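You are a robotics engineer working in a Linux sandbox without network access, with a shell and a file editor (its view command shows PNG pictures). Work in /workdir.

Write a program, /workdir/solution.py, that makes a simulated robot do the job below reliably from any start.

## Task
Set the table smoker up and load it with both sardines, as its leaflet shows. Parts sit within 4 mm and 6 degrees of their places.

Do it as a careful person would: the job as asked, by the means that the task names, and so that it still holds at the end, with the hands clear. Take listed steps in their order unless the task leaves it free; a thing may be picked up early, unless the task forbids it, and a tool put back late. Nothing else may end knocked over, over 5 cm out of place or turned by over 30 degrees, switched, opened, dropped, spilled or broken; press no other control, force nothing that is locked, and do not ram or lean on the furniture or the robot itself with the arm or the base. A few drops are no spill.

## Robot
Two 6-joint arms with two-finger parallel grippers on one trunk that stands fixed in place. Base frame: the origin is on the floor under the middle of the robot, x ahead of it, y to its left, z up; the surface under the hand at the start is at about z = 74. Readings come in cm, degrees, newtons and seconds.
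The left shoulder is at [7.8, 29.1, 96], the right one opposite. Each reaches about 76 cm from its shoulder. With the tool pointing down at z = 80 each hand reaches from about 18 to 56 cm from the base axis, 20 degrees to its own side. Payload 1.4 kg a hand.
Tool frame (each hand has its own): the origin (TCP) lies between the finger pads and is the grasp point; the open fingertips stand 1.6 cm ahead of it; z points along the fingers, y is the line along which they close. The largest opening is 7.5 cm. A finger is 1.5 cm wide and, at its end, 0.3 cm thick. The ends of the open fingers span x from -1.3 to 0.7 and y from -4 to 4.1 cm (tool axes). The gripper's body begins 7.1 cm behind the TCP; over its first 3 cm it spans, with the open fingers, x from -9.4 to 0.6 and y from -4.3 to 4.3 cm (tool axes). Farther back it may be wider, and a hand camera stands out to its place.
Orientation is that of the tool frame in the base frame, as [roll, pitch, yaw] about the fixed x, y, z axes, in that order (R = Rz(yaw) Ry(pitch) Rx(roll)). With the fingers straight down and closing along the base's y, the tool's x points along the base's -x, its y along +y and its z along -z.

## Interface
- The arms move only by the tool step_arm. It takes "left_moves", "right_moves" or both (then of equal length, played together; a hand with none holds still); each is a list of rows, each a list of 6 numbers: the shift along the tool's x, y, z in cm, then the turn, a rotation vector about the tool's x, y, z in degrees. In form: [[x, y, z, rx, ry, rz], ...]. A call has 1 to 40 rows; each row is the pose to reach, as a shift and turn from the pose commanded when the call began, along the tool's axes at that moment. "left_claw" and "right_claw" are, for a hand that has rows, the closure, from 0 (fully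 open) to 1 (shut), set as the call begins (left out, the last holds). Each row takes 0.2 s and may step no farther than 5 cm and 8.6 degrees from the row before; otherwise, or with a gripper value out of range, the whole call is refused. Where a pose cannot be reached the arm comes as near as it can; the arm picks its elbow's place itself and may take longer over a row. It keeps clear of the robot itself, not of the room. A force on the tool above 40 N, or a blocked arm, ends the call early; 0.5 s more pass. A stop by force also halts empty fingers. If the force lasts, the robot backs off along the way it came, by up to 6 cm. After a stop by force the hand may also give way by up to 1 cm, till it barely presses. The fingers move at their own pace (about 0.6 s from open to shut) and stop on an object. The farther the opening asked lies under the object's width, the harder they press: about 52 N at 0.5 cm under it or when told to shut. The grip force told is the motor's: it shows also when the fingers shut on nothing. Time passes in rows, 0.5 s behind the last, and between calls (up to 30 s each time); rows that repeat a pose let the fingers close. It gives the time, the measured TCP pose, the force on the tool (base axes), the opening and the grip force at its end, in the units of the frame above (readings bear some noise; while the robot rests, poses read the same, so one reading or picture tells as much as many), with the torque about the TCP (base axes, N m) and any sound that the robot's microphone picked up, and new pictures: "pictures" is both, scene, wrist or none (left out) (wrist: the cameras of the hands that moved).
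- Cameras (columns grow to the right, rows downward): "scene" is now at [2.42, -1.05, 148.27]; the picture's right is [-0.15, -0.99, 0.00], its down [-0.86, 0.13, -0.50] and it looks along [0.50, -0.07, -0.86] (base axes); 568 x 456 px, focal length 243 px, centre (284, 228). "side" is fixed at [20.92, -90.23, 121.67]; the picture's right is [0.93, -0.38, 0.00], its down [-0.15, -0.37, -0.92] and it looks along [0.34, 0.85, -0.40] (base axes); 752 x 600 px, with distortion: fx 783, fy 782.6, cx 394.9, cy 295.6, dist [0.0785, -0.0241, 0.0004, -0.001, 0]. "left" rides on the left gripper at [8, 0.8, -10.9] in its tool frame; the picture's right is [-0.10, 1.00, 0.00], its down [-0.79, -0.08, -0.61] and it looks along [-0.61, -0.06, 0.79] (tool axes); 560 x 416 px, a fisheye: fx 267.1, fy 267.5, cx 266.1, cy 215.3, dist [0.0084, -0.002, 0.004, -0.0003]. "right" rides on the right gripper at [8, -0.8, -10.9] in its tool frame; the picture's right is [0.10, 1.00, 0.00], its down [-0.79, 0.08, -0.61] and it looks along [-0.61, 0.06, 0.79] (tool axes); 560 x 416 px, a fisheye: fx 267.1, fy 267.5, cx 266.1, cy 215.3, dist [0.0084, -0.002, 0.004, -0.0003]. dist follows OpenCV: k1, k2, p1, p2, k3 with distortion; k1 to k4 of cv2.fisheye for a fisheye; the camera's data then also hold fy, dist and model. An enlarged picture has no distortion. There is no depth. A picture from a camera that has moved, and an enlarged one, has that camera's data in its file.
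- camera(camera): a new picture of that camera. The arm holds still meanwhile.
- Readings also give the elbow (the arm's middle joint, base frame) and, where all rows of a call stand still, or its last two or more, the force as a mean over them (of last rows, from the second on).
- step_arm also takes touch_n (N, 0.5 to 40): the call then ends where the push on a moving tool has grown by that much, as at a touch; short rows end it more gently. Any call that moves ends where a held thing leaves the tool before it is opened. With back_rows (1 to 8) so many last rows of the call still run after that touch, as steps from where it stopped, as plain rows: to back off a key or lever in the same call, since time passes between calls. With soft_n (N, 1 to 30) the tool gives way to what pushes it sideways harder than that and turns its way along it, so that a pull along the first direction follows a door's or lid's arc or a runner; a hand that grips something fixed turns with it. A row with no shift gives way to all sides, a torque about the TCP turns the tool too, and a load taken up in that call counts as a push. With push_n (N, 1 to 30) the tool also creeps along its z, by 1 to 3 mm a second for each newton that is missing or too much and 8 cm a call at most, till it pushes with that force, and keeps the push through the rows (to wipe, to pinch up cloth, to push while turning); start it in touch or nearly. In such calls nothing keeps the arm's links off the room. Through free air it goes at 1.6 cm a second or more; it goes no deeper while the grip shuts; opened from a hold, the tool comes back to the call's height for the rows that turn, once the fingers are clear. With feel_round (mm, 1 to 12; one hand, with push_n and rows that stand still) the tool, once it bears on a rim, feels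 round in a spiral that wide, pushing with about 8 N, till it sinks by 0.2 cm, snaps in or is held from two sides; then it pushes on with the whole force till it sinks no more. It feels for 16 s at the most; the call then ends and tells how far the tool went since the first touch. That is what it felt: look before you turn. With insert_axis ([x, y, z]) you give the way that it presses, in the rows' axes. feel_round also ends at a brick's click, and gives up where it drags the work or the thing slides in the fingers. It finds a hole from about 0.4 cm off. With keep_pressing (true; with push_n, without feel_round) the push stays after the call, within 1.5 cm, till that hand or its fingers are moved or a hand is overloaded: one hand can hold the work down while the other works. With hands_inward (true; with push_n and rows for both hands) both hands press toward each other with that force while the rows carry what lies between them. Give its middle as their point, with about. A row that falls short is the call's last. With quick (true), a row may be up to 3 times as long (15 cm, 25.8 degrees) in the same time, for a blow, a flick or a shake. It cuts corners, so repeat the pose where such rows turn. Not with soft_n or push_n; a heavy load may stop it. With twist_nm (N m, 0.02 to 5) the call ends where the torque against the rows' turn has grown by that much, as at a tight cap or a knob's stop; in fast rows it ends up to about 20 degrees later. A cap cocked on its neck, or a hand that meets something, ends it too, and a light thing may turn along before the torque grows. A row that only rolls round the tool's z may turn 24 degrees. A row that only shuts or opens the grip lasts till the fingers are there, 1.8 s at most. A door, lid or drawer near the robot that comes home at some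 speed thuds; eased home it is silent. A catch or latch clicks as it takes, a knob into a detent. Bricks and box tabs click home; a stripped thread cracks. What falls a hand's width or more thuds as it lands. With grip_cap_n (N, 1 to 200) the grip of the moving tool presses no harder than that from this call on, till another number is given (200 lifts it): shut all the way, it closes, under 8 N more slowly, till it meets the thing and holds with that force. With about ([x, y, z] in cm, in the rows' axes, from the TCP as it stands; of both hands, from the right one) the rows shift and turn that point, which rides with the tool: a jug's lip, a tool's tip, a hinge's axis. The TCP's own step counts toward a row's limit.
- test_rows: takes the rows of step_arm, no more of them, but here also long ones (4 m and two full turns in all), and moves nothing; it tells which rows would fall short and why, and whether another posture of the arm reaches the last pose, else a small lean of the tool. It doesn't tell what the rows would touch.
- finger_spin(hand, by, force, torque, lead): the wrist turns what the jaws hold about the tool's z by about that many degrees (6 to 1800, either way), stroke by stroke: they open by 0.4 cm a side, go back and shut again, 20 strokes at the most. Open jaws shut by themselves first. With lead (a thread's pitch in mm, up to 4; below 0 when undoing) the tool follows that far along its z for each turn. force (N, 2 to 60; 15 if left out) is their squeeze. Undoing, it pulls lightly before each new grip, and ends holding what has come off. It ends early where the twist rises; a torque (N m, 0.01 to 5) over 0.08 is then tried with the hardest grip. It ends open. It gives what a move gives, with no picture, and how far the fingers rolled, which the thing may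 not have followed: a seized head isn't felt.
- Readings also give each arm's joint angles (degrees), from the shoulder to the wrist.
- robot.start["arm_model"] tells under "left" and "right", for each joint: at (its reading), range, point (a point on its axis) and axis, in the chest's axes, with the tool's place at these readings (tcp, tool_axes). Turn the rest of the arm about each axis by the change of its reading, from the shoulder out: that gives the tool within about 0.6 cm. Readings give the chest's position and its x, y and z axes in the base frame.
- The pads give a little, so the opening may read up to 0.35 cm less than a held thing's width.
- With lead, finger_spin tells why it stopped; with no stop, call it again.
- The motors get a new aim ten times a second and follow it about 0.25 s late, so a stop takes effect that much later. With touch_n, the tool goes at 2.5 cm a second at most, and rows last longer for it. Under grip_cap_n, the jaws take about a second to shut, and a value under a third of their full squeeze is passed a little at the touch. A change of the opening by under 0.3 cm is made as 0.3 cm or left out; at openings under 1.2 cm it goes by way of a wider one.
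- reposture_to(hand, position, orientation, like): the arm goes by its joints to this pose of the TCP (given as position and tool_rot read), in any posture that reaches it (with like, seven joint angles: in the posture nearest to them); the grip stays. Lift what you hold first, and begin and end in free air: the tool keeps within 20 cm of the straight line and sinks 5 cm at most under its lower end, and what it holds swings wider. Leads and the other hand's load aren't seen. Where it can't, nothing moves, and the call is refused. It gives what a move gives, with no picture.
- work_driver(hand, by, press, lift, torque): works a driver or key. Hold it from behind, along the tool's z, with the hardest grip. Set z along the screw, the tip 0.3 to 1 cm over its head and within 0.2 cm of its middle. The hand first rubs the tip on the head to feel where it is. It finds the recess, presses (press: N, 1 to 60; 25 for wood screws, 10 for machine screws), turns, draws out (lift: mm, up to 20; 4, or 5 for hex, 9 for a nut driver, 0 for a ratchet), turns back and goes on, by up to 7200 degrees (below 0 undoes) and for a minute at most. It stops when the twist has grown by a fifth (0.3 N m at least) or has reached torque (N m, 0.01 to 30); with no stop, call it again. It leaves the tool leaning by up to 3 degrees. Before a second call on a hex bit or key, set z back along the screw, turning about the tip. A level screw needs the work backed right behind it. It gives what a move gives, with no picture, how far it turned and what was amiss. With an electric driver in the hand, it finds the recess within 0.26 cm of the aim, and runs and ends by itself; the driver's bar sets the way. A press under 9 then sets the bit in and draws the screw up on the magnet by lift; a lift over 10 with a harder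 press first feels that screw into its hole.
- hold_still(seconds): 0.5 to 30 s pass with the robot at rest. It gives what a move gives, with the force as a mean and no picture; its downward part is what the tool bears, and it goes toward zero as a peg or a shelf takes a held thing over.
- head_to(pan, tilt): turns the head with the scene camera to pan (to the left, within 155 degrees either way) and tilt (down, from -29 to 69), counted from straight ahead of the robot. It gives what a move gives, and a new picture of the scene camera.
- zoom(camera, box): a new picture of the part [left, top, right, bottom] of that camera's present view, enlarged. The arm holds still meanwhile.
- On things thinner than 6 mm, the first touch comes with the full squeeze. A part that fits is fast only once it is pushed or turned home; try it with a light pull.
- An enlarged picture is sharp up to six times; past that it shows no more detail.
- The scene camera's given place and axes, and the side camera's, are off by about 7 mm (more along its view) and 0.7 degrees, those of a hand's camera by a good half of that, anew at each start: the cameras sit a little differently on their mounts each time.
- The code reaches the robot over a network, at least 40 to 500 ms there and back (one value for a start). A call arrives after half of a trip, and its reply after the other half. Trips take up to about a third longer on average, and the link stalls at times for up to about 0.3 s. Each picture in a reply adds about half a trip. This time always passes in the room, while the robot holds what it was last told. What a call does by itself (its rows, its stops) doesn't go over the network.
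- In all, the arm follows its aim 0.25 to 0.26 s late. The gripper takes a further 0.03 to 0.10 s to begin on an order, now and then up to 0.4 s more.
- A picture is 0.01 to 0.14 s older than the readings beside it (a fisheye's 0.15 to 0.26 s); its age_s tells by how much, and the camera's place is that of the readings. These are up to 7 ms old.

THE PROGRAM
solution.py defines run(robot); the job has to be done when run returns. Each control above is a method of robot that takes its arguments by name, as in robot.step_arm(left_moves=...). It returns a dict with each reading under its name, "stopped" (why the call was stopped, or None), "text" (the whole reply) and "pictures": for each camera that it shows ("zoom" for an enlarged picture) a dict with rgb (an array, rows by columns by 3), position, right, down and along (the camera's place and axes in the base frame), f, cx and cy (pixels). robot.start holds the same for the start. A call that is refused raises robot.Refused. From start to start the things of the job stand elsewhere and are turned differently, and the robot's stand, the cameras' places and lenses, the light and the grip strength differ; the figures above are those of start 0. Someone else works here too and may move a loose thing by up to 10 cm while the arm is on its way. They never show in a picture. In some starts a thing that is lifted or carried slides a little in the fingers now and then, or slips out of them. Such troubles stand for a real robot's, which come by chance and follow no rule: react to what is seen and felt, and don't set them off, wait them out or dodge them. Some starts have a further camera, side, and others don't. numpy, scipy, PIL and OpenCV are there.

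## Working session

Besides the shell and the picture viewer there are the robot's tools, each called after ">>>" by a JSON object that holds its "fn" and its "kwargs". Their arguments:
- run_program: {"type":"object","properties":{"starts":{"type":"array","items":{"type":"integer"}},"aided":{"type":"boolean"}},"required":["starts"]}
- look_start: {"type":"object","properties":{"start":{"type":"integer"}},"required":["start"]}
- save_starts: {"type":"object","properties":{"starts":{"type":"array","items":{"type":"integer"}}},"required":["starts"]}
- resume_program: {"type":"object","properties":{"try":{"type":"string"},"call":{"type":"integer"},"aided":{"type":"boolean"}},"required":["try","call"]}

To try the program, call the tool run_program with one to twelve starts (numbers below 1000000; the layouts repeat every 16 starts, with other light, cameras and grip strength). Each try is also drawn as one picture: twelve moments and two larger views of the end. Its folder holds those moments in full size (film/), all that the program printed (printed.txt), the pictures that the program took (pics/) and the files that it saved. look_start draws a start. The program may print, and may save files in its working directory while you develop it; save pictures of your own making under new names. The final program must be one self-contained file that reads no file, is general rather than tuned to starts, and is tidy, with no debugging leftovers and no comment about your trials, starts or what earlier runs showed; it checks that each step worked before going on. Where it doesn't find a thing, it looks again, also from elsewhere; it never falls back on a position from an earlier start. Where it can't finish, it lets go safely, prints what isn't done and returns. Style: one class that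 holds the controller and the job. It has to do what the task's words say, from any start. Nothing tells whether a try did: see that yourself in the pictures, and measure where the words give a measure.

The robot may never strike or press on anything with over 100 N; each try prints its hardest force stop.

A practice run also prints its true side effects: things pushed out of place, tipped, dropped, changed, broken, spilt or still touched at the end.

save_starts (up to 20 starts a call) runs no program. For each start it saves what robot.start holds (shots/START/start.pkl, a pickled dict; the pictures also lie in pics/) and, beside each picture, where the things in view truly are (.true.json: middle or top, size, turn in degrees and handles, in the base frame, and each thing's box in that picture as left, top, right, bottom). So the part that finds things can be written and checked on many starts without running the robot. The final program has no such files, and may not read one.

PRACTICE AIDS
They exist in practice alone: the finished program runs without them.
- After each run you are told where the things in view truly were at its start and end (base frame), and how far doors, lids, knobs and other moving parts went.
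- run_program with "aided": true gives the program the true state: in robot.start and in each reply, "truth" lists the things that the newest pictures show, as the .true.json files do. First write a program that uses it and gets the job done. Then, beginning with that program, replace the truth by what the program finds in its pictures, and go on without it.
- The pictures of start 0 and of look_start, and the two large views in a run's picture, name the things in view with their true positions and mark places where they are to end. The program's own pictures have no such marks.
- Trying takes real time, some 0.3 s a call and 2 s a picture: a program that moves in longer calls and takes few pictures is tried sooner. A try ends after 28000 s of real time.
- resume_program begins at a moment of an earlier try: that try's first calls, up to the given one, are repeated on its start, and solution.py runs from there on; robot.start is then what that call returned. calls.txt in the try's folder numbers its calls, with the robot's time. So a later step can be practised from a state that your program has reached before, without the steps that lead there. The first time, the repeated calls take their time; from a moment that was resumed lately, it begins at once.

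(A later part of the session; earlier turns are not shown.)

```bash
cd /workdir; cat src/p5_job.py | sed -n 1,470p
```

```text
# ---------------------------------------------------------------- the job

PARTS = ('stand', 'pan', 'lid', 'plate', 'burner', 'tray', 'sardine 1', 'sardine 2', 'rack', 'cup')
LEAST_SHARE = {'stand': .55, 'pan': .55, 'lid': .8, 'plate': .8, 'burner': .72, 'tray': .75, 'sardine': .68, 'rack': .6, 'cup': .6}
SQUEEZE, SMALL = {'sardine': 4, 'cup': 14}, ('sardine', 'cup')
HOVER, FISH_BED = 1, .4  # how high the stand is slid, and a fish lies above the foot of the tray or the rack
HAND_ERROR, LARGEST_HAND_ERROR = spread(.6, 3), 4
HALVES = [(19, 74, -8, 46), (19, 74, -48, 8)]
LOOKOUTS = [(hand, tool((x, side * y, 97), 180, lean), (x - 14, x + 20, side * y - 24, side * y + 24))
            for hand, side in zip(HANDS, (1, -1)) for x, y, lean in ((38, 20, 0), (50, 18, 20))]
PARKED = {'left': tool((28, 38, 97)), 'right': tool((28, -38, 97))}
WEIGHT = {'stand': 11, 'burner': 1.2, 'pan': 4.5, 'cup': .3, 'plate': 2.3, 'rack': 1, 'sardine': .3, 'lid': 4}
GIVE = np.degrees(.01) / np.array([80, 80, 80, 10, 10, 10])  # degrees that a joint yields to one N cm
SAG, FRICTION = np.array([0, -.2, -.1, 0, 0, 0]), np.array([.38, 1.45, .95, .85, .8, .58])
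STICTION = np.array([.08, .2, .28, .2, .1, .1])
JOINT_RANGE = np.array([[-140, -20, 19, -87.5, -87.5, -117.5], [140, 110, 170, 87.5, 87.5, 117.5]])
FINGERTIPS = np.array([(.1, 0, 1.2), (-2, 0, 1.2), (.1, 1.5, 1.2), (.1, -1.5, 1.2), (.1, 0, -.5)])
TURN_WEIGHT = 7  # the miss in cm that counts as much as a radian
RESTING_LEAD, LONGEST_LEAD = 7, 7.6  # an aim much farther ahead of the tool makes the arm count as blocked
SEARCH = ((0, 0), (0, 0), (.2, 0), (-.2, 0), (0, .2), (0, -.2), (0, 0))
ROUNDS, MOST_TROUBLES = 50, 10  # for the job, for one step
Hold = namedtuple('Hold', 'name hand grasp origin lag')


class SmokerJob:
    """Keeps a Kalman filter over the poses of cameras, hands and parts, steers the soft arms by it, and does the job.
    A RuntimeError ends an attempt at a step; the step is then planned anew from what the cameras show."""

    def __init__(self, robot):
        self.robot = robot
        self.parent, self.local, self.given = {}, {}, {}
        frames = ('scene', 'left', 'right', 'left camera', 'right camera') + PARTS
        self.slot = {name: slice(6 * index, 6 * index + 6) for index, name in enumerate(frames)}
        self.covariance = np.zeros((6 * len(frames),) * 2)
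        self.opening, self.command, self.lag, self.lag_covariance = {}, {}, {}, {}
        self.unsure, self.lost = set(), set(PARTS)
        self.done, self.flips, self.shunned, self.placings = [], [0, 180], [], dict.fromkeys(STEPS, 0)
        self.hold = self.scene = self.ground = self.attempt = None
        self.cup_upside_down = False
        self.note(robot.start)
        self.put('scene', None, EYE, spread((.7, .7, 1.2), .8))
        for hand in HANDS:
            self.put(hand, None, EYE, HAND_ERROR)
            self.put(hand + ' camera', hand, EYE, spread(.35, .4))
            self.given[hand + ' camera'] = inv(self.given[hand]) @ camera_pose(robot.start['pictures'][hand])
            self.command[hand] = self.given[hand]
            self.lag[hand] = np.c_[SAG, FRICTION]
            self.lag_covariance[hand] = np.array([np.diag([.6, .2 * friction]) ** 2 for friction in FRICTION])

    # ------------------------------------------------------------ where things are

    def put(self, name, parent, T, covariance):
        """Starts a frame afresh at T in its parent (None: the room)."""
        self.parent[name], self.local[name] = parent, T
        self.covariance[self.slot[name]] = self.covariance[:, self.slot[name]] = 0
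        self.doubt(name, covariance)

    def doubt(self, name, covariance):
        self.covariance[self.slot[name], self.slot[name]] += covariance

    def base(self, name):
        return self.world(self.parent[name]) @ self.given.get(name, EYE)

    def world(self, name):
        return EYE if name is None else self.base(name) @ self.local[name]

    def layout(self):
        return {name: self.world(name) for name in PARTS if name in self.local}

    def chain(self, name):
        """A frame and all that it rides on."""
        return [] if name is None else [name] + self.chain(self.parent.get(name))

    def holder(self, name):
        return next((link for link in self.chain(name) if link in HANDS), None)

    def group(self, name):
        """The parts that ride on a frame, with the frame itself if it is a part."""
        return [part for part in self.layout() if name in self.chain(part)]

    def relative(self, viewer, name):
        """A frame's pose as seen from another, and how nudges of all frames act on it."""
        T, effect = self.world(name), np.zeros((6, len(self.covariance)))
        for sign, frame in ((1, name), (-1, viewer)):
            for link in self.chain(frame):
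                effect[:, self.slot[link]] += sign * lever(T[:3, 3] - self.world(link)[:3, 3]) @ both(self.base(link))
        return inv(self.world(viewer)) @ T, both(self.world(viewer)).T @ effect

    def uncertainty(self, viewer, name):
        effect = self.relative(viewer, name)[1]
        return effect @ self.covariance @ effect.T

    def learn(self, viewer, name, information, pull):
        """Takes in evidence on the nudge of a frame's pose as seen from another."""
        effect = self.relative(viewer, name)[1]
        gain = self.covariance @ effect.T @ np.linalg.inv(np.eye(6) + information @ effect @ self.covariance @ effect.T)
        for frame in self.local:
            self.local[frame] = nudge(self.local[frame], gain[self.slot[frame]] @ pull)
        self.covariance -= gain @ information @ effect @ self.covariance
        self.covariance = (self.covariance + self.covariance.T) / 2

    def lay_flat(self, name, level):
        """Takes in that a part lies flat at this level in its parent."""
        T = self.local[name]
        information = np.diag([0, 0, 1 / .02, 1 / .002, 1 / .002, 0]) ** 2
        self.learn(self.parent[name], name, information, information @ between(T, flat(*T[:2, 3], level, heading(T))))

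    def leeway(self, name):
        """How a part may have moved unnoticed, as a covariance in its parent."""
        if name in HANDS:
            return spread(.3, .6)
        if self.parent[name] in HANDS:
            arm = lever(self.local[name][:3, 3])
            roll, swivel = 2 if kind(name) == 'sardine' else .3, .3 if self.opening[self.parent[name]] < 1 else 1.5
            return arm @ spread((.3, .02, .3), (roll, 3, swivel)) @ arm.T
        if name in self.unsure or (kind(name) == 'sardine' and self.parent[name] and name not in self.done):
            return spread(.3, (3, 3, 2))
        play = .2 if self.parent[name] else 1
        return spread((.4 * play, .4 * play, 0), (0, 0, 3 * play * (kind(name) not in ROUND)))

    # ------------------------------------------------------------ looking

    def note(self, reply):
        for hand in HANDS:
            if hand + '_position' in reply:
                T = pose(reply[hand + '_position'], Rotation.from_euler('xyz', reply[hand + '_tool_rot'], degrees=True).as_matrix())
                if hand in self.local:
                    step = between(self.given[hand], T)
                    way, angle = np.linalg.norm(step[:3]), np.degrees(np.linalg.norm(step[3:]))
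                    moved = min(1., 5 * way)
                    self.doubt(hand, spread(.05 * moved + .012 * way + .004 * angle, .15 * moved + .025 * way + .015 * angle))
                    for name in self.layout():
                        if self.parent[name] == hand:
                            self.doubt(name, .002 * moved * self.leeway(name))
                self.given[hand], self.opening[hand] = T, reply[hand + '_opening']
        return reply

    def observe(self, camera, picture, focus):
        """Fits all that a picture shows. Gives for each part in view how well it fits, 1 being enough. Those in focus
        are also searched for where they may have been moved to, and are noted as lost or as found."""
        eye, hand, edges = inv(self.world(camera)), camera.split()[0], with_edges(picture)
        shown = [name for name, T in self.layout().items() if in_view(picture, apply(eye @ T, SKELETON[kind(name)])).mean() > .15]
        shown.sort(key=lambda name: np.linalg.norm((eye @ self.world(name))[:3, 3]) + 50 * (name in focus) + 50 * (name in self.unsure))
        held = [name for name in shown if self.holder(name)]
        standing, shares = [name for name in shown if name not in held], {}
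        if hand in HANDS:
            for name in held:
                shares[name] = self.fit(camera, edges, [name], [name] * (name in focus))
            if held:
                cover = [apply(self.relative(camera, name)[0], SKELETON[kind(name)]) for name in held]
                edges = with_edges(picture, np.vstack(cover))
            else:
                self.sight_fingers(hand, edges)
            steady = [name for name in standing if name not in self.unsure]
            if len(steady) > 1:
                self.fit(camera, edges, steady, [hand])
        for name in standing:
            suspects = [name, hand] if name in self.done and hand in HANDS else [name]
            shares[name] = self.fit(camera, edges, [name], suspects * (name in focus))
        if hand not in HANDS:
            for name in held:
                shares[name] = self.fit(camera, edges, [name], [self.holder(name), name] * (name in focus))
        for misled in (arm for arm in HANDS if np.linalg.norm(self.local[arm][:3, 3]) > LARGEST_HAND_ERROR):
            self.put(misled, None, EYE, HAND_ERROR)
        shares = {name: share / LEAST_SHARE[kind(name)] for name, share in shares.items() if share is not None}
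        self.lost |= {name for name in focus if shares.get(name, 1) < .65}
        self.lost -= {name for name in focus if shares.get(name, 0) > 1}
        return shares

    def fit(self, camera, picture, members, suspects):
        """Fits parts to a picture as one body and takes in the result. If they fit much better with the suspect
        frames shifted, those are taken to have moved. Gives the share of edges found, or None if too few show."""
        name, eye = members[0], inv(self.world(camera))
        blockers = [(gripper_shape(self.opening[hand]), eye @ self.world(hand), .15 if camera.startswith(hand) else .5) for hand in HANDS]
        blockers += [(shape, eye @ T, .5) for hand in HANDS if not camera.startswith(hand) for shape, T in arm_shapes(hand, self.world(hand))]
        blockers += [(SHAPES[kind(other)], eye @ T, .08) for other, T in self.layout().items() if other not in members]
        shapes = [(SHAPES[kind(member)], self.relative(name, member)[0]) for member in members]
        T, effect = self.relative(camera, name)
        if kind(name) == 'sardine' and len(members) == 1:
            picture = with_edges(picture, picture['cover'], np.linalg.norm(T[:3, 3]))
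        expected = effect @ self.covariance @ effect.T + spread(.05, .3)
        least = min(LEAST_SHARE[kind(member)] for member in members)
        found, moved = match(picture, shapes, T, expected, blockers), 0
        if found.count < 30:
            return None
        if suspects and found.count > 60:
            leeway = sum(effect[:, self.slot[frame]] @ self.leeway(frame) @ effect[:, self.slot[frame]].T for frame in suspects)
            for scale, margin in ((1, .08), (12, .15)):
                if found.share < least or (scale == 1 and len(members) == 1 and name != 'rack'):
                    looser = match(picture, shapes, T, expected + scale * leeway, blockers)
                    if looser.score * min(1, looser.count / found.count) > found.score + margin and looser.share > .9 * least:
                        found, moved = looser, scale
        if found.share > .75 * least:
            for frame in suspects:
                self.doubt(frame, moved * self.leeway(frame))
            floor = spread(.12, .5) if len(members) > 1 else spread((.03, .03, .3), .25) if camera == 'scene' else spread(.02, .12)
            self.learn(camera, name, *tempered(found, floor))
        if members == ['cup'] and name in self.unsure and found.share > least:
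            self.orient_cup(faces_as_taken(picture, found.pose, blockers))
        return found.share if found.count > 60 else None

    def orient_cup(self, as_taken):
        """On its side, the cup's frame is turned to point to its top; standing, it points up even if the cup doesn't."""
        if as_taken is not None:
            on_side = tilt(self.world('cup')) > 60
            self.cup_upside_down = not (as_taken or on_side)
            if on_side and not as_taken:
                self.local['cup'] = self.local['cup'] @ CUP_OVER

    def sight_fingers(self, hand, picture):
        camera = hand + ' camera'
        found = match(picture, [(fingers_shape(self.opening[hand]), EYE)], self.relative(camera, hand)[0], self.uncertainty(camera, hand))
        if found.share > .5:
            self.learn(camera, hand, *tempered(found, spread(.05, .5)))

    def look(self, hand, *focus):
        return self.observe(hand + ' camera', self.robot.camera(camera=hand)['pictures'][hand], focus)

    def enlarge(self, points):
        """A picture of these points of the room from the scene camera."""
        pixels = project(self.scene, apply(inv(self.world('scene')), points))
        size = np.array(self.scene['rgb'].shape[1::-1])
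        low, high = np.clip(pixels.min(0), 0, size - 30), np.clip(pixels.max(0) + 1, 30, size)
        return self.robot.zoom(camera='scene', box=[int(edge) for edge in np.r_[low, high]])['pictures']['zoom']

    def close_up(self, parts):
        points = np.vstack([apply(T, SKELETON[kind(name)]) for name, T in parts])
        return self.enlarge(np.vstack([points + shift for shift in mirrored([(3, 3, 0)])]))

    def inspect(self, *focus):
        """Looks at these parts closely with the scene camera."""
        return self.observe('scene', self.close_up([(name, self.world(name)) for name in focus]), focus)

    def overview(self, region):
        return self.enlarge([(x, y, TABLE) for x in region[:2] for y in region[2:]])

    def viewpoints(self):
        """A camera and its pictures of regions of the table: first from the head, then from the free hands."""
        yield 'scene', [(self.overview(region), region) for region in HALVES]
        for hand, place, region in LOOKOUTS:
            if not self.group(hand):
                self.park(HANDS[hand == 'left'])
                self.travel(hand, place)
                picture = self.robot.camera(camera=hand)['pictures'][hand]
                self.observe(hand + ' camera', picture, [])
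                yield hand + ' camera', [(picture, region)]

    def find(self):
        """Searches for the lost parts, each with what it bears."""
        for camera, pictures in self.viewpoints():
            eye = self.world(camera)
            views = [(with_edges(picture), *from_above(picture, eye, region), region) for picture, region in pictures]
            for search_for in (self.find_flat, self.find_askew, self.find_toppled):
                for name in PARTS:
                    if name in self.lost and not self.holder(name):
                        search_for(name, camera, eye, views)
            if all(map(self.holder, self.lost)):
                return
        if self.lost != {'tray'} or self.ground is None:
            raise RuntimeError('not found: ' + ', '.join(sorted(self.lost)))

    def members(self, name):
        return [(SHAPES[kind(part)], self.relative(name, part)[0]) for part in self.group(name)] or [(SHAPES[kind(name)], EYE)]

    def offers(self, name, eye, views, level, loose, things=(), stance=EYE):
        """Likely poses of a part as seen from eye, the best first, each with the picture that shows it."""
        what, members = kind(name), [(shape, stance @ T) for shape, T in self.members(name)]
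        blockers = [(SHAPES[other], inv(eye) @ T, .08) for other, T in things]
        step, yaws = .4 if what in HEADINGS else .8, range(0, HEADINGS.get(what, 180) if stance is EYE else 360, 5)
        found = [(match(picture, members, inv(eye) @ T, turned(loose + spread(.3, .3), inv(eye)), blockers), picture)
                 for picture, view, above, region in views for T in candidates(view, above, region, members, level, step, yaws)]
        found.sort(key=lambda entry: -entry[0].share)
        return [(fit.pose @ stance, picture) for fit, picture in found if fit.share > LEAST_SHARE[what] - .1]

    def underneath(self, T, *ignored):
        """The parts that are known to stand where T is."""
        return {name for name, place in self.layout().items() if not (self.holder(name) or name in self.lost or name in ignored)
                and (np.abs(apply(inv(place), T[:3, 3])[:2]) < HALF_SIZE[kind(name)] + .5).all()}

    def find_flat(self, name, camera, eye, views):
        """Searches for a part lying flat on the table, or a fish on the tray."""
        what, group = kind(name), self.group(name)
        loose = spread((.5, .5, .05), (.3, .3, 3 * (what not in ROUND)))
        for seen, picture in self.offers(name, eye, views, TABLE, loose):
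            eye = self.world(camera)
            T = eye @ seen
            covered = self.underneath(T, *group)
            if covered - ({'tray'} if what == 'sardine' else set()):
                continue
            level = TABLE + FISH_BED * bool(covered)
            T = flat(*(T[:2, 3] + (eye[:2, 3] - T[:2, 3]) * (level - T[2, 3]) / (eye[2, 3] - T[2, 3])), level, heading(T))
            if len(group) > 1 and abs(heading(inv(self.world(name)) @ T)) > 90:
                T = T @ flat(yaw=180)
            picture = self.close_up([(name, T)]) if camera == 'scene' else picture
            if what == 'sardine':
                edges, wide = with_edges(picture), turned(4 * loose, inv(eye))
                fits = [match(edges, self.members(name), inv(eye) @ T @ flat(yaw=flip), wide) for flip in (0, 180)]
                T = eye @ max(fits, key=lambda fit: fit.score).pose
            doubt = spread((.7, .7, .03), (.1, .1, 3 * (what not in ROUND)))
            if self.confirm(name, camera, picture, flat(*T[:2, 3], level, heading(T)), doubt, False):
                return

    def find_askew(self, name, camera, eye, views):
        """Searches for a part that was let go or seated, lying in any way on other things near there."""
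        if name in self.unsure or self.parent.get(name):
            last, loose = self.world(name), spread((.5, .5, 1.2), (7, 7, 3 * (kind(name) not in ROUND)))
            for seen, picture in self.offers(name, eye, views, max(last[2, 3], TABLE + .7), loose, self.around(name)):
                T = self.world(camera) @ seen
                if np.linalg.norm(T[:2, 3] - last[:2, 3]) < 10:
                    if self.confirm(name, camera, self.close_up([(name, T)]) if camera == 'scene' else picture, T, loose, True):
                        return

    def find_toppled(self, name, camera, eye, views):
        """Searches for a round part that was let go and has fallen on its side."""
        if name in ROUND and name in self.unsure:
            loose = spread((.5, .5, .25), (2, 2, 5))
            for seen, picture in self.offers(name, eye, views, TABLE, loose, self.around(name), tipped(name, 90)):
                T = self.world(camera) @ seen
                if beyond(T[:3, 3], self.ground) < 10:
                    if self.confirm(name, camera, self.close_up([(name, T)]) if camera == 'scene' else picture, T, loose, True):
                        return

    def around(self, name):
        """The other things that are known to stand on the table."""
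        return others(self.layout(), *self.group(name), *self.lost, *filter(self.holder, self.layout()))

    def confirm(self, name, camera, picture, T, covariance, unsure):
        """Takes a part to be at T if the picture bears that out."""
        before, was_unsure = (self.parent.get(name), self.local.get(name)), set(self.unsure)
        self.put(name, None, T, covariance)
        (self.unsure.add if unsure else self.unsure.discard)(name)
        shares = self.observe(camera, picture, [name])
        if max(shares.get(part, 0) for part in self.group(name)) > 1:
            self.lost -= set(self.group(name))
            return True
        if before[1] is None:
            del self.local[name], self.parent[name]
        else:
            self.put(name, *before, covariance)
        self.unsure = was_unsure
        return False

    # ------------------------------------------------------------ moving

    def sag(self, hand, q):
        """How far the joints yield to the load at these angles."""
        if self.hold is None or self.parent[self.hold.name] != hand:
            return np.zeros(6)
        heights = [(forward(hand, q + step) @ self.local[self.hold.name])[2, 3] for step in np.vstack([np.zeros(6), np.eye(6)])]
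        return -WEIGHT[kind(self.hold.name)] * GIVE * np.degrees(np.array(heights[1:]) - heights[0])

    def drive(self, hand, route):
        """Leads the joints along a route of readings. Each joint's aim is set beyond its goal by its sag and its
        friction, and both are learnt from where the moves end. A long lead is eased off at the end; friction then holds."""
        start, aim = joints(hand, self.given[hand])[:6], joints(hand, self.command[hand])[:6]
        lag, aims, way, last = self.lag[hand], [], np.zeros(6), start.copy()
        for q in route:
            moving = np.abs(q - last) > .03
            way[moving], last[moving] = np.sign(q - last)[moving], q[moving]
            lead = lag[:, 0] + way * lag[:, 1] - self.sag(hand, q)
            step = between(forward(hand, q), forward(hand, q + lead))
            length = max(np.linalg.norm(step[:3]), .7 * np.degrees(np.linalg.norm(step[3:])))
            aim = np.where((way != 0) | (len(route) > 6), q + lead * min(1, LONGEST_LEAD / length), aim)
            aims.append(aim)
        self.send(hand, aims + [aim, aim - .8 * way * lag[:, 1]] * int(length > RESTING_LEAD))
        end = joints(hand, self.given[hand])[:6]
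        far, short = np.abs(end - start)[1:4].sum(), aim - end + self.sag(hand, end)
        for j, covariance in enumerate(self.lag_covariance[hand]):
            covariance += np.diag([.05 + (.012 if j in (1, 2, 3) else .004) * far, .01 + .002 * far]) ** 2
            if way[j]:
                seen = np.array([1, way[j]])
                gain = covariance @ seen / (seen @ covariance @ seen + STICTION[j] ** 2)
                lag[j] += gain * (short[j] - seen @ lag[j])
                covariance -= np.outer(gain, seen @ covariance)
        lag[:, 1] = np.clip(lag[:, 1], .55 * FRICTION, 1.6 * FRICTION)

    def send(self, hand, aims):
        """Commands these joint angles one after another, in rows short enough."""
        poses = [self.command[hand]]
        for aim in aims:
            start, step = poses[-1], between(poses[-1], forward(hand, np.clip(aim, *JOINT_RANGE)))
            count = int(max(np.linalg.norm(step[:3]) / 4.5, np.degrees(np.linalg.norm(step[3:])) / 8)) + 1
            poses += [nudge(start, step * (index + 1) / count) for index in range(count)]
        poses = poses[1:] + poses[-1:]
        for first in range(0, len(poses), 40):
            steps = [between(EYE, inv(self.command[hand]) @ T) for T in poses[first:first + 40]]
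            rows = [[float(value) for value in np.r_[step[:3], np.degrees(step[3:])]] for step in steps]
            reply = self.note(self.robot.step_arm(**{hand + '_moves': rows}))
            self.command[hand] = poses[first:first + 40][-1]
            if reply['stopped']:
                self.command[hand] = self.given[hand]
                self.lag_covariance[hand][:, 0, 0] += 1
                if 'left the tool' in reply['stopped'] and self.group(hand):
                    self.drop()
                raise RuntimeError(f"the {hand} hand was stopped: {reply['stopped']}")

    def grip(self, hand, opening, squeeze=200):
        rows = [[0.] * 6] * (10 if squeeze < 200 else 4)
        closure = float(np.clip(1 - opening / 7.5, 0, 1))
        self.note(self.robot.step_arm(**{hand + '_moves': rows, hand + '_claw': closure}, grip_cap_n=squeeze))

    def move(self, hand, *goals, pace=2.0):
        """Takes the true tool through these poses, easing in and out of each."""
        route, start = [], self.world(hand)
        for goal in goals:
            route += [within_reach(hand, T @ inv(self.local[hand])) for T in eased(start, goal, pace)]
            start = goal
        self.drive(hand, route)

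    def travel(self, hand, goal):
        """Goes up, across just high enough to clear everything, and down to goal."""
        start, load = self.world(hand), self.group(hand)
        points = np.vstack([hull(self.opening[hand])] + [apply(inv(start) @ self.world(name), SKELETON[kind(name)]) for name in load])
        across = np.array(eased(flat(z=-start[2, 3]) @ start, flat(z=-goal[2, 3]) @ goal, 2))
        swept, things = apply(across, points), others(self.layout(), *load)
        strays = [apply(self.world(part), SKELETON[kind(part)])[:, 2].max() - TABLE for name in self.lost - set(load) for part in self.group(name)]
        unknown = max(strays + [TALLEST])
        if load and not strays:
            unknown *= beyond(swept, self.ground) > 2
        berth = 2.2 + 2 * np.sqrt(self.uncertainty(None, hand)[2, 2])
        height = max(min(start[2, 3], goal[2, 3]), TABLE + berth - (swept[..., 2] - unknown).min())
        while room(swept + [0, 0, height], things).min() < berth:
            height += .5
        self.move(hand, *(flat(z=max(0, height - T[2, 3])) @ T for T in (start, goal)), goal, pace=2.0 if load else 3.0)

    def park(self, hand):
        """Takes a hand out of the way. The last bit goes by reposture_to, after which its command is known for sure."""
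        if self.command[hand] is not PARKED[hand]:
            if self.scene is not None:
                self.travel(hand, PARKED[hand])
            orientation = Rotation.from_matrix(PARKED[hand][:3, :3]).as_euler('xyz', degrees=True)
            self.note(self.robot.reposture_to(hand=hand, position=PARKED[hand][:3, 3].tolist(), orientation=orientation.tolist()))
            self.command[hand], self.lag[hand][:, 0] = PARKED[hand], SAG

    def miss(self, frame, points, goal):
        """How far points of a frame are from where they would be with the frame at goal."""
        return apply(goal, points) - apply(self.world(frame), points)

    def is_near(self, frame, points, goal, sideways, upright=np.inf):
        shifts = self.miss(frame, points, goal)
        return np.linalg.norm(shifts[:, :2], axis=1).max() < sideways and abs(shifts[:, 2].mean()) < upright and np.ptp(shifts[:, 2]) < 2.6 * upright

    def trim(self, frame, points, goal, upright_weight):
        """Shifts points of a hand or its load toward goal by a small step, turning only joints that are worth their stiction.
        Tells whether they followed."""
        hand, shifts, weights = self.holder(frame), self.miss(frame, points, goal), np.array([1, 1, upright_weight])
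        riding = apply(inv(self.given[hand]) @ self.world(frame), points)
        q = joints(hand, self.given[hand])[:6]
        now, *stepped = (forward(hand, q + step) for step in np.vstack([np.zeros(6), .01 * np.eye(6)]))
        effects = [np.r_[((apply(T, riding) - apply(now, riding)) * weights).ravel(), TURN_WEIGHT * between(now, T)[3:]] for T in stepped]
        slope = np.vstack([np.transpose(effects) / .01, .04 * np.eye(6)])
        wanted = np.r_[(shifts * weights).ravel(), TURN_WEIGHT * between(self.world(frame), goal)[3:], np.zeros(6)]
        plans = []
        for used in map(np.array, itertools.product((False, True), repeat=6)):
            if used.any():
                step = np.zeros(6)
                step[used] = np.linalg.lstsq(slope[:, used], wanted, rcond=None)[0]
                beyond = (np.abs(np.clip(q + step, *(JOINT_RANGE + [[1.5], [-1.5]])) - q - step)[used] ** 2).sum()
                plans.append((((slope @ step - wanted) ** 2).sum() + .5 * ((slope * STICTION)[:, used] ** 2).sum() + beyond, step))
        step = min(plans, key=lambda plan: plan[0])[1]
        self.drive(hand, [q + step * share for share in (.3, .7, 1)])
        return (slope @ step) @ slope @ (joints(hand, self.given[hand])[:6] - q) > .2 * ((slope @ step) ** 2).sum()

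    def steer(self, frame, points, goal, watch, sideways):
        """Brings points of a hand or its load to goal() by the arm's readings, till watch() no longer shows a miss.
        Where they don't follow, it stops pushing."""
        hand, stalls = self.holder(frame), 0
        for _ in range(3):
```

```bash
cd /workdir; cat src/p5_job.py | sed -n 470,880p
```

```text
        for _ in range(3):
            for _ in range(7):
                if self.is_near(frame, points, goal(), sideways, .3) or stalls == 3:
                    break
                if not stalls:
                    lag = self.lag[hand].copy()
                stalls = 0 if self.trim(frame, points, goal(), sideways / .3) else stalls + 1
            if stalls == 3:
                self.relax(hand, lag)
            watch()
            if self.is_near(frame, points, goal(), 1.3 * sideways, .4) or stalls == 3:
                break
        if not self.is_near(frame, points, goal(), 1, 1):
            raise RuntimeError(f'the {hand} hand does not get where it should')

    def relax(self, hand, lag):
        """Takes the push out of a hand that has met something, and goes back to the lag known before that."""
        self.lag[hand], q = lag, joints(hand, self.given[hand])[:6]
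        self.send(hand, [q + lag[:, 0] - self.sag(hand, q)])

    def lower(self, frame, points, above, level, sideways):
        """Lowers points of a hand or its load bit by bit to above(level), keeping them in line. Ends early on contact."""
        hand = self.holder(frame)
        aim, waited, stalls = np.inf, 0, 0
        while True:
            height = -self.miss(frame, points, above(0))[:, 2].mean()
            in_line = self.is_near(frame, points, above(0), sideways) or waited == 2
            stalls = (stalls + 1) * (height > aim + .25)
            if not stalls:
                lag = self.lag[hand].copy()
            if height < level + .15 or stalls == 3 or (in_line and height > aim + .7):
                self.lag[hand] = lag
                return height
            if in_line or aim == np.inf:
                aim = min(aim, height)
                aim -= np.clip(aim - level, .3, .6) * in_line
            waited = (waited + 1) * (not in_line)
            self.trim(frame, points, above(aim), .6)

    # ------------------------------------------------------------ handling

    def pick(self, name, hand, grasp):
        """Shuts the hand on a part, watching all the way down that the part stays where it was."""
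        what, planned = kind(name), self.world(name)

        def above(height):
            return flat(z=height) @ self.world(name) @ grasp.pose

        def watch():
            self.look(hand, name)
            if name in self.lost or np.linalg.norm(self.miss(name, SKELETON[what], planned), axis=1).max() > 3:
                raise RuntimeError(f'the {name} is not where it was')

        def highest(opening, gap):
            """The height from which on down the hand comes nearer than gap to other things."""
            heights = np.arange(0, 18, .2)
            gaps = room(apply(above(0), hull(opening)) + heights[:, None, None] * [0, 0, 1], things).min(1)
            return heights[gaps < gap].max(initial=0)

        wide, things = min(grasp.opening + 1, 7.5), others(self.layout(), name)
        opening = wide if (room(apply(above(0), hull(wide)), things) > BERTH + .15).all() else grasp.opening
        top = max(grasp.depth - .3, highest(opening, .45))
        first = max(7, top + 3, highest(max(opening, self.opening[hand]), 2) + 1)
        self.attempt = hand, above(0)
        self.travel(hand, above(first))
        self.grip(hand, opening)
        watch()
        for height in np.linspace(first, top + 1.3, 2 + int((first - top) / 7))[1:]:
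            self.move(hand, above(height), pace=1.2)
            watch()
        for _ in range(3):
            self.steer(hand, FINGERTIPS, lambda: above(top + .8), watch, .2)
            if self.lower(hand, FINGERTIPS, above, .05, .22) < .45:
                break
        else:
            raise RuntimeError(f'the fingers do not get round the {name}')
        watch()
        self.hold = Hold(name, hand, grasp, self.world(name), self.lag[hand].copy())
        self.grip(hand, 0, SQUEEZE.get(what, 200))
        if not self.is_gripping():
            raise RuntimeError(f'the fingers shut to {self.opening[hand]} cm on the {name}')

    def is_gripping(self):
        width = self.hold.grasp.width
        return max(width - .7, .1) < self.opening[self.hold.hand] < width + .4

    def lift(self, name, hand, grasp, height=3.5):
        """Picks a part and takes it up; between the pads it is squared up."""
        self.pick(name, hand, grasp)
        step, square = between(EYE, inv(grasp.pose) @ self.relative(name, hand)[0]), grasp.width < 1
        T = inv(grasp.pose @ nudge(EYE, step * [1, 0, 1, kind(name) == 'sardine', 1, not square]))
        arm, roll = lever(T[:3, 3]), 2 if kind(name) in ('pan', 'sardine') else .7
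        self.put(name, hand, T, arm @ spread((.15, .05, .15), (roll, 2, .6 if square else 2)) @ arm.T)
        self.unsure.discard(name)
        self.change_load(hand, name)
        self.move(hand, flat(z=height) @ self.world(hand), pace=height / 4)
        self.watch_load()

    def change_load(self, hand, name):
        """Notes that an arm bends differently as it takes up a part or is rid of it."""
        self.lag_covariance[hand][1:5, 0, 0] += .1
        self.doubt(hand, min(WEIGHT[kind(name)] / 4, 1) * self.leeway(hand))

    def watch_load(self, support=None):
        """Looks at the load and at what it is to stand on. A small load, which is easily hidden, is told by its width."""
        name, hand = self.hold[:2]
        self.look(hand, name, *self.chain(support))
        if not self.is_gripping() or (name in self.lost and kind(name) not in SMALL):
            raise RuntimeError(f'the {name} is not in the hand as it was')
        if support:
            self.inspect(name, *self.chain(support))
        self.lost.discard(name)
        if support in self.lost:
            raise RuntimeError(f'the {support} is not where it was')

    def seat(self, place, from_afar):
        """Takes the load to its place in its support, lining it up above each narrow passage on the way.
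        Where it catches, it is drawn up and tried again a little to one side."""
        name, hand = self.hold[:2]
        what = kind(name)
        (support, _, gates, clearance, _, bias), foot, shift = SEATS[what], FOOT[what], (0, 0)
        bottom, deep_enough = (0, .7 * gates[-1]) if gates[-1] else (.12, 1.2)

        def above(height):
            return flat(-bias, 0, height) @ self.world(support) @ place @ flat(*shift)

        def watch():
            self.watch_load(support)

        def heights():
            return -self.miss(name, foot, above(0))[:, 2]

        def passes(gate, level):
            hover = gate + (1 if gate else .6)
            if heights().min() < hover - 1:
                self.move(hand, flat(z=hover - heights().min()) @ self.world(hand), pace=.6)
                watch()
            self.steer(name, foot, lambda: above(hover), watch, .55 * clearance)
            self.lower(name, foot, above, max(gate - 1, level), .65 * clearance)
            watch()
            if heights().max() > max(gate - .45, deep_enough):
                return False
            return gate - 1 < level or self.lower(name, foot, above, level, .65 * clearance) < level + 1

        if from_afar:
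            self.travel(hand, above(gates[0] + 3) @ inv(self.local[name]))
            watch()
            self.move(hand, above(gates[0] + 1.6) @ inv(self.local[name]), pace=1)
        watch()
        for attempt, shift in enumerate(SEARCH):
            ahead = [gate for gate in gates if gate < heights().max() + .45] or gates[-1:]
            shift = np.multiply(shift, heights().max() > deep_enough)
            if all(passes(gate, level) for gate, level in zip(ahead, [*np.add(ahead[1:], .8), bottom])):
                if self.is_near(name, foot.mean(0)[None], above(0), .18 + .03 * attempt):
                    break
        if heights().max() > 2:
            raise RuntimeError(f'the {name} does not go into its seat')
        self.placings[name] += 1
        self.let_go(support)

    def put_down(self, goal):
        """Stands the load on the table."""
        name, hand = self.hold[:2]
        self.travel(hand, flat(z=4) @ goal @ inv(self.local[name]))
        for height in (2, 1):
            self.look(hand, name)
            self.inspect(name)
            self.move(hand, flat(z=height) @ goal @ inv(self.local[name]), pace=1)
        self.lower(name, FOOT[kind(name)], lambda height: flat(z=height) @ goal, -.1, .4)
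        self.let_go()

    def release(self):
        """Lowers the load, if there still is one, till it stands on something, and lets go."""
        hand, start = self.hold.hand, self.world(self.hold.hand)
        try:
            if self.group(hand) and not self.is_gripping():
                self.drop()
            elif self.group(hand) and self.hold.name != 'stand':
                self.lower(hand, FINGERTIPS, lambda height: flat(z=height - 8) @ start, 0, 1)
        finally:
            self.let_go()

    def drop(self):
        """Takes the load to have slipped out and fallen."""
        name = self.hold.name
        T = fallen(kind(name), self.world(name), others(self.layout(), *self.group(name)))
        self.put(name, None, T, spread((1, 1, .4), 4))
        self.unsure.add(name)
        self.lost.add(name)

    def let_go(self, support=None):
        """Takes all push out of the hand, opens it, draws it up clear of the part and looks how that lies.
        The lag that was learnt while dragging the stand is forgotten."""
        (name, hand, grasp, _, lag), self.hold = self.hold, None
        if self.parent[name] == hand:
            T, rocks = self.relative(support, name)[0], kind(name) in ROUND
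            doubt = self.uncertainty(support, name) + spread(.12, 3 if rocks else 1.2)
            self.put(name, support, at_rest(T) if rocks else T, doubt)
            if name == 'cup' and self.cup_upside_down:
                self.orient_cup(False)
        self.unsure.add(name)
        try:
            self.relax(hand, lag if name == 'stand' else self.lag[hand])
        finally:
            self.grip(hand, min(max(grasp.opening, self.opening[hand] + .6), 7.5))
        self.change_load(hand, name)
        self.move(hand, flat(z=2.5) @ self.world(hand), flat(z=5.5) @ self.world(hand), pace=1.2)
        self.look(hand, name)

    def can_carry_off(self):
        """Whether the load is held and nothing is in its way upward."""
        name, hand = self.hold[:2]
        swept = apply(self.world(name), SKELETON[kind(name)]) + np.arange(1, 9, .25)[:, None, None] * [0, 0, 1]
        free = room(swept, others(self.layout(), *self.group(name))).min() > .15
        return free and name != 'stand' and self.parent[name] == hand and self.is_gripping()

    # ------------------------------------------------------------ the steps

    def arrange(self):
        """One move toward a stand that the arms reach well: a slide, held by its ring just off the table, or else a
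        neighbour put aside. Tells whether there was one to make."""
        layout = self.layout()
        cost, route = best_slide(layout, self.done, self.ground, self.flips)
        neighbour = cost > CRAMPED and clearing(layout, self.done, self.ground, self.flips, cost)
        if neighbour:
            self.shift(*neighbour)
            return True
        hand, grasp, route = stroke(layout, self.done, route, self.shunned)
        if route:
            self.lift('stand', hand, grasp, HOVER)
            for goal in route:
                self.move(hand, flat(z=HOVER) @ goal @ grasp.pose, pace=.8)
                self.watch_load()
            self.lower(hand, FINGERTIPS, lambda height: flat(z=height) @ route[-1] @ grasp.pose, -.2, 1)
            self.let_go()
        return bool(route)

    def shift(self, name, plan):
        if plan.cost == np.inf:
            raise RuntimeError(f'no hand can move the {name}')
        self.lift(name, plan.hand, plan.grasp)
        self.put_down(plan.goal)

    def drag(self, name):
        """Drags a fish that lies too cramped on the rack for the usual grasps into the nearest lane. Tells whether it did."""
        layout = self.layout()
        usual, costs = (access(way, layout[name], others(layout, name), 1, self.shunned) for way in ('sardine', 'sardine askew'))
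        if not usual.min() > costs.min() + 1.2:
            return False
        h, index = np.unravel_index(costs.argmin(), costs.shape)
        self.lift(name, HANDS[h], GRASPS['sardine askew'][index], .3)
        T = self.world(name)
        lanes = [seat_pose(fish, layout, flip) for fish in ('sardine 1', 'sardine 2') for flip in (0, 180)]
        lane = min(lanes, key=lambda lane: np.abs(lane - T).sum())
        goal = lane @ inv(flat(*T[:2, 3], lane[2, 3], heading(T))) @ self.world(HANDS[h])
        self.move(HANDS[h], goal, pace=.4)
        self.steer(HANDS[h], FINGERTIPS, lambda: goal, self.watch_load, .15)
        self.let_go('pan')
        return True

    def step(self, name):
        """Takes a part to its seat, or makes a move that has to come before that."""
        layout, what = self.layout(), kind(name)
        support, loose = SEATS[what].support, self.parent[name] is None
        if what in ROUND and tilt(layout[name]) > 60 or name == 'cup' and self.cup_upside_down:
            return self.shift(name, righting(name, layout, self.ground, self.shunned))
        if what == 'sardine' and 'rack' in self.underneath(layout[name]) and self.drag(name):
            return
        if name == 'sardine 1' and loose and 'sardine 2' not in self.done:
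            self.flips = list(outlook(layout, self.done, layout['stand'][None], [0, 180])[1])
        goal = seat_pose(name, layout, self.flips[0] * (what == 'sardine'))
        plan = transfer(name, layout, goal, rise(name), self.ground, self.shunned)
        sideways, _, _, angle = self.offset(name)
        from_afar = sideways > 1.6 or angle > 15
        if from_afar and loose and (name == 'pan' or name == 'burner' and plan.cost > 2) and self.arrange():
            return
        if from_afar and plan.cost > DETOUR + 1:
            first = stopover(name, layout, goal, self.ground, self.shunned)
            if first.cost + TOLL < plan.cost:
                return self.shift(name, first)
        if plan.cost == np.inf:
            raise RuntimeError(f'no hand reaches the {name} and its seat')
        self.lift(name, plan.hand, plan.grasp, 3.5 if from_afar else .5)
        self.seat(inv(layout[support]) @ plan.goal, from_afar)

    def nearest_seat(self, name):
        seats = [seat_pose(name, self.layout(), flip) for flip in (self.flips if kind(name) == 'sardine' else (0, 180))]
        return min(seats, key=lambda T: abs(heading(inv(T) @ self.world(name))))

    def offset(self, name):
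        """How far a part is from its seat: sideways, in height, in tilt and in heading."""
        T = inv(self.nearest_seat(name)) @ self.world(name)
        return np.linalg.norm(T[:2, 3]), abs(T[2, 3]), tilt(T), abs(heading(T)) * (kind(name) not in ROUND)

    def seated(self, name):
        sideways = min(.2 + .04 * self.placings[name], .39)
        if name in self.done:
            sideways = sideways + .07 if kind(name) == 'sardine' else .45
        in_place = (np.array(self.offset(name)) < (sideways, SEATS[kind(name)].slack, 5.5, 4.5)).all()
        return in_place and not (name == 'cup' and self.cup_upside_down)

    def still_seated(self, name):
        """A part that seems to have left its seat is looked at anew: as lying flat, then as lying in any way."""
        for askew in (set(), {name}):
            if self.seated(name):
                return True
            self.unsure |= askew
            self.doubt(name, 25 * self.leeway(name))
            self.inspect(*self.chain(name))
        return False

    def locate(self):
        """Checks where the parts are that nothing covers, and searches for those that are not there."""
        if self.scene is None:
            self.scene = self.note(self.robot.head_to(pan=0, tilt=56))['pictures']['scene']
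            self.given['scene'] = camera_pose(self.scene)
        else:
            fits = [self.observe('scene', self.overview(region), []) for region in HALVES]
            for name in filter(self.is_exposed, self.layout()):
                if name in self.lost | self.unsure or max(shares.get(name, 0) for shares in fits) < 1:
                    fit = self.inspect(*self.chain(name)).get(name)
                    if fit is not None:
                        (self.lost.add if fit < (.7 if self.parent[name] else 1) else self.lost.discard)(name)
            self.lost = set(filter(self.is_exposed, self.lost))
        if self.lost:
            self.find()
            for hand in HANDS:
                self.park(hand)

    def is_exposed(self, name):
        covered = name in self.done and name != 'pan' and kind(name) != kind(max(self.done, key=STEPS.index))
        return not covered and not self.holder(name)

    def take_stock(self):
        """Frees the hands and takes them out of the way, looks where everything is, and judges what is done."""
        if self.hold and not self.can_carry_off():
            self.release()
        for hand in HANDS:
            self.park(hand)
        self.locate()
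        if self.hold:
            name, hand, grasp, origin, _ = self.hold
            self.put_down(resting_place(name, self.layout(), self.ground, hand, grasp._replace(pose=inv(self.local[name])), origin))
            return self.take_stock()
        if self.ground is None:
            self.ground = known_table(self.layout())
        self.done = [name for name in self.done if not self.is_exposed(name) or self.still_seated(name)]
        for name in self.to_do()[:1]:
            support, level, _, _, slack, _ = SEATS[kind(name)]
            if name in self.unsure and self.offset(name)[0] < 1.6:
                if self.parent[name] != support:
                    self.put(name, support, self.relative(support, name)[0], self.uncertainty(support, name))
                self.settle(name, level, slack)
                if name == 'rack' and name not in self.unsure and self.offset(name)[0] > .5:  # one wire taken for the next
                    self.put(name, support, inv(self.world(support)) @ self.nearest_seat(name), spread((.2, .2, .02), (.1, .1, 1)))
                self.inspect(*self.chain(name))
            if self.parent[name] == support and name not in self.unsure | self.lost and self.seated(name):
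                self.done.append(name)
        for name in self.unsure & {name for name in PARTS if self.parent[name] is None}:
            beds = self.underneath(self.world(name), name) & {'tray', 'rack'}
            self.settle(name, max([TABLE] + [self.world(bed)[2, 3] + FISH_BED for bed in beds]), .6)

    def settle(self, name, level, slack):
        """Takes a part that was let go as lying flat at this level, if it looks so."""
        foot = FOOT[kind(name)]
        heights = apply(self.local[name], foot)[:, 2] - foot[:, 2] - level
        if (tilt(self.local[name]) < 4.5 if kind(name) in ROUND else np.ptp(heights) < .55) and abs(heights.mean()) < slack:
            self.lay_flat(name, level)
            self.unsure.discard(name)

    def to_do(self):
        return [name for name in STEPS if name not in self.done]

    def give_up(self):
        """Puts down what is held where it came from, takes the hands away and tells what is not done."""
        actions = [lambda: self.hold and self.can_carry_off() and self.put_down(self.hold.origin), lambda: self.hold and self.release()]
        for action in actions + [lambda hand=hand: self.park(hand) for hand in HANDS]:
            try:
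                action()
            except (RuntimeError, self.robot.Refused) as trouble:
                print(trouble)
        print('Not done:', ', '.join(self.to_do()) or 'the last check')

    def run(self):
        troubles = Counter()
        for _ in range(ROUNDS):
            try:
                self.attempt = None
                self.take_stock()
                if not self.to_do():
                    return print('The smoker is set up and loaded.')
                self.step(self.to_do()[0])
            except (RuntimeError, self.robot.Refused) as trouble:
                print(trouble)
                self.shunned += [(hand, self.world(hand)) for hand in HANDS] + [self.attempt] * bool(self.attempt)
                troubles[len(self.done)] += 1
                if troubles[len(self.done)] == MOST_TROUBLES:
                    break
        self.give_up()


def run(robot):
    SmokerJob(robot).run()
```

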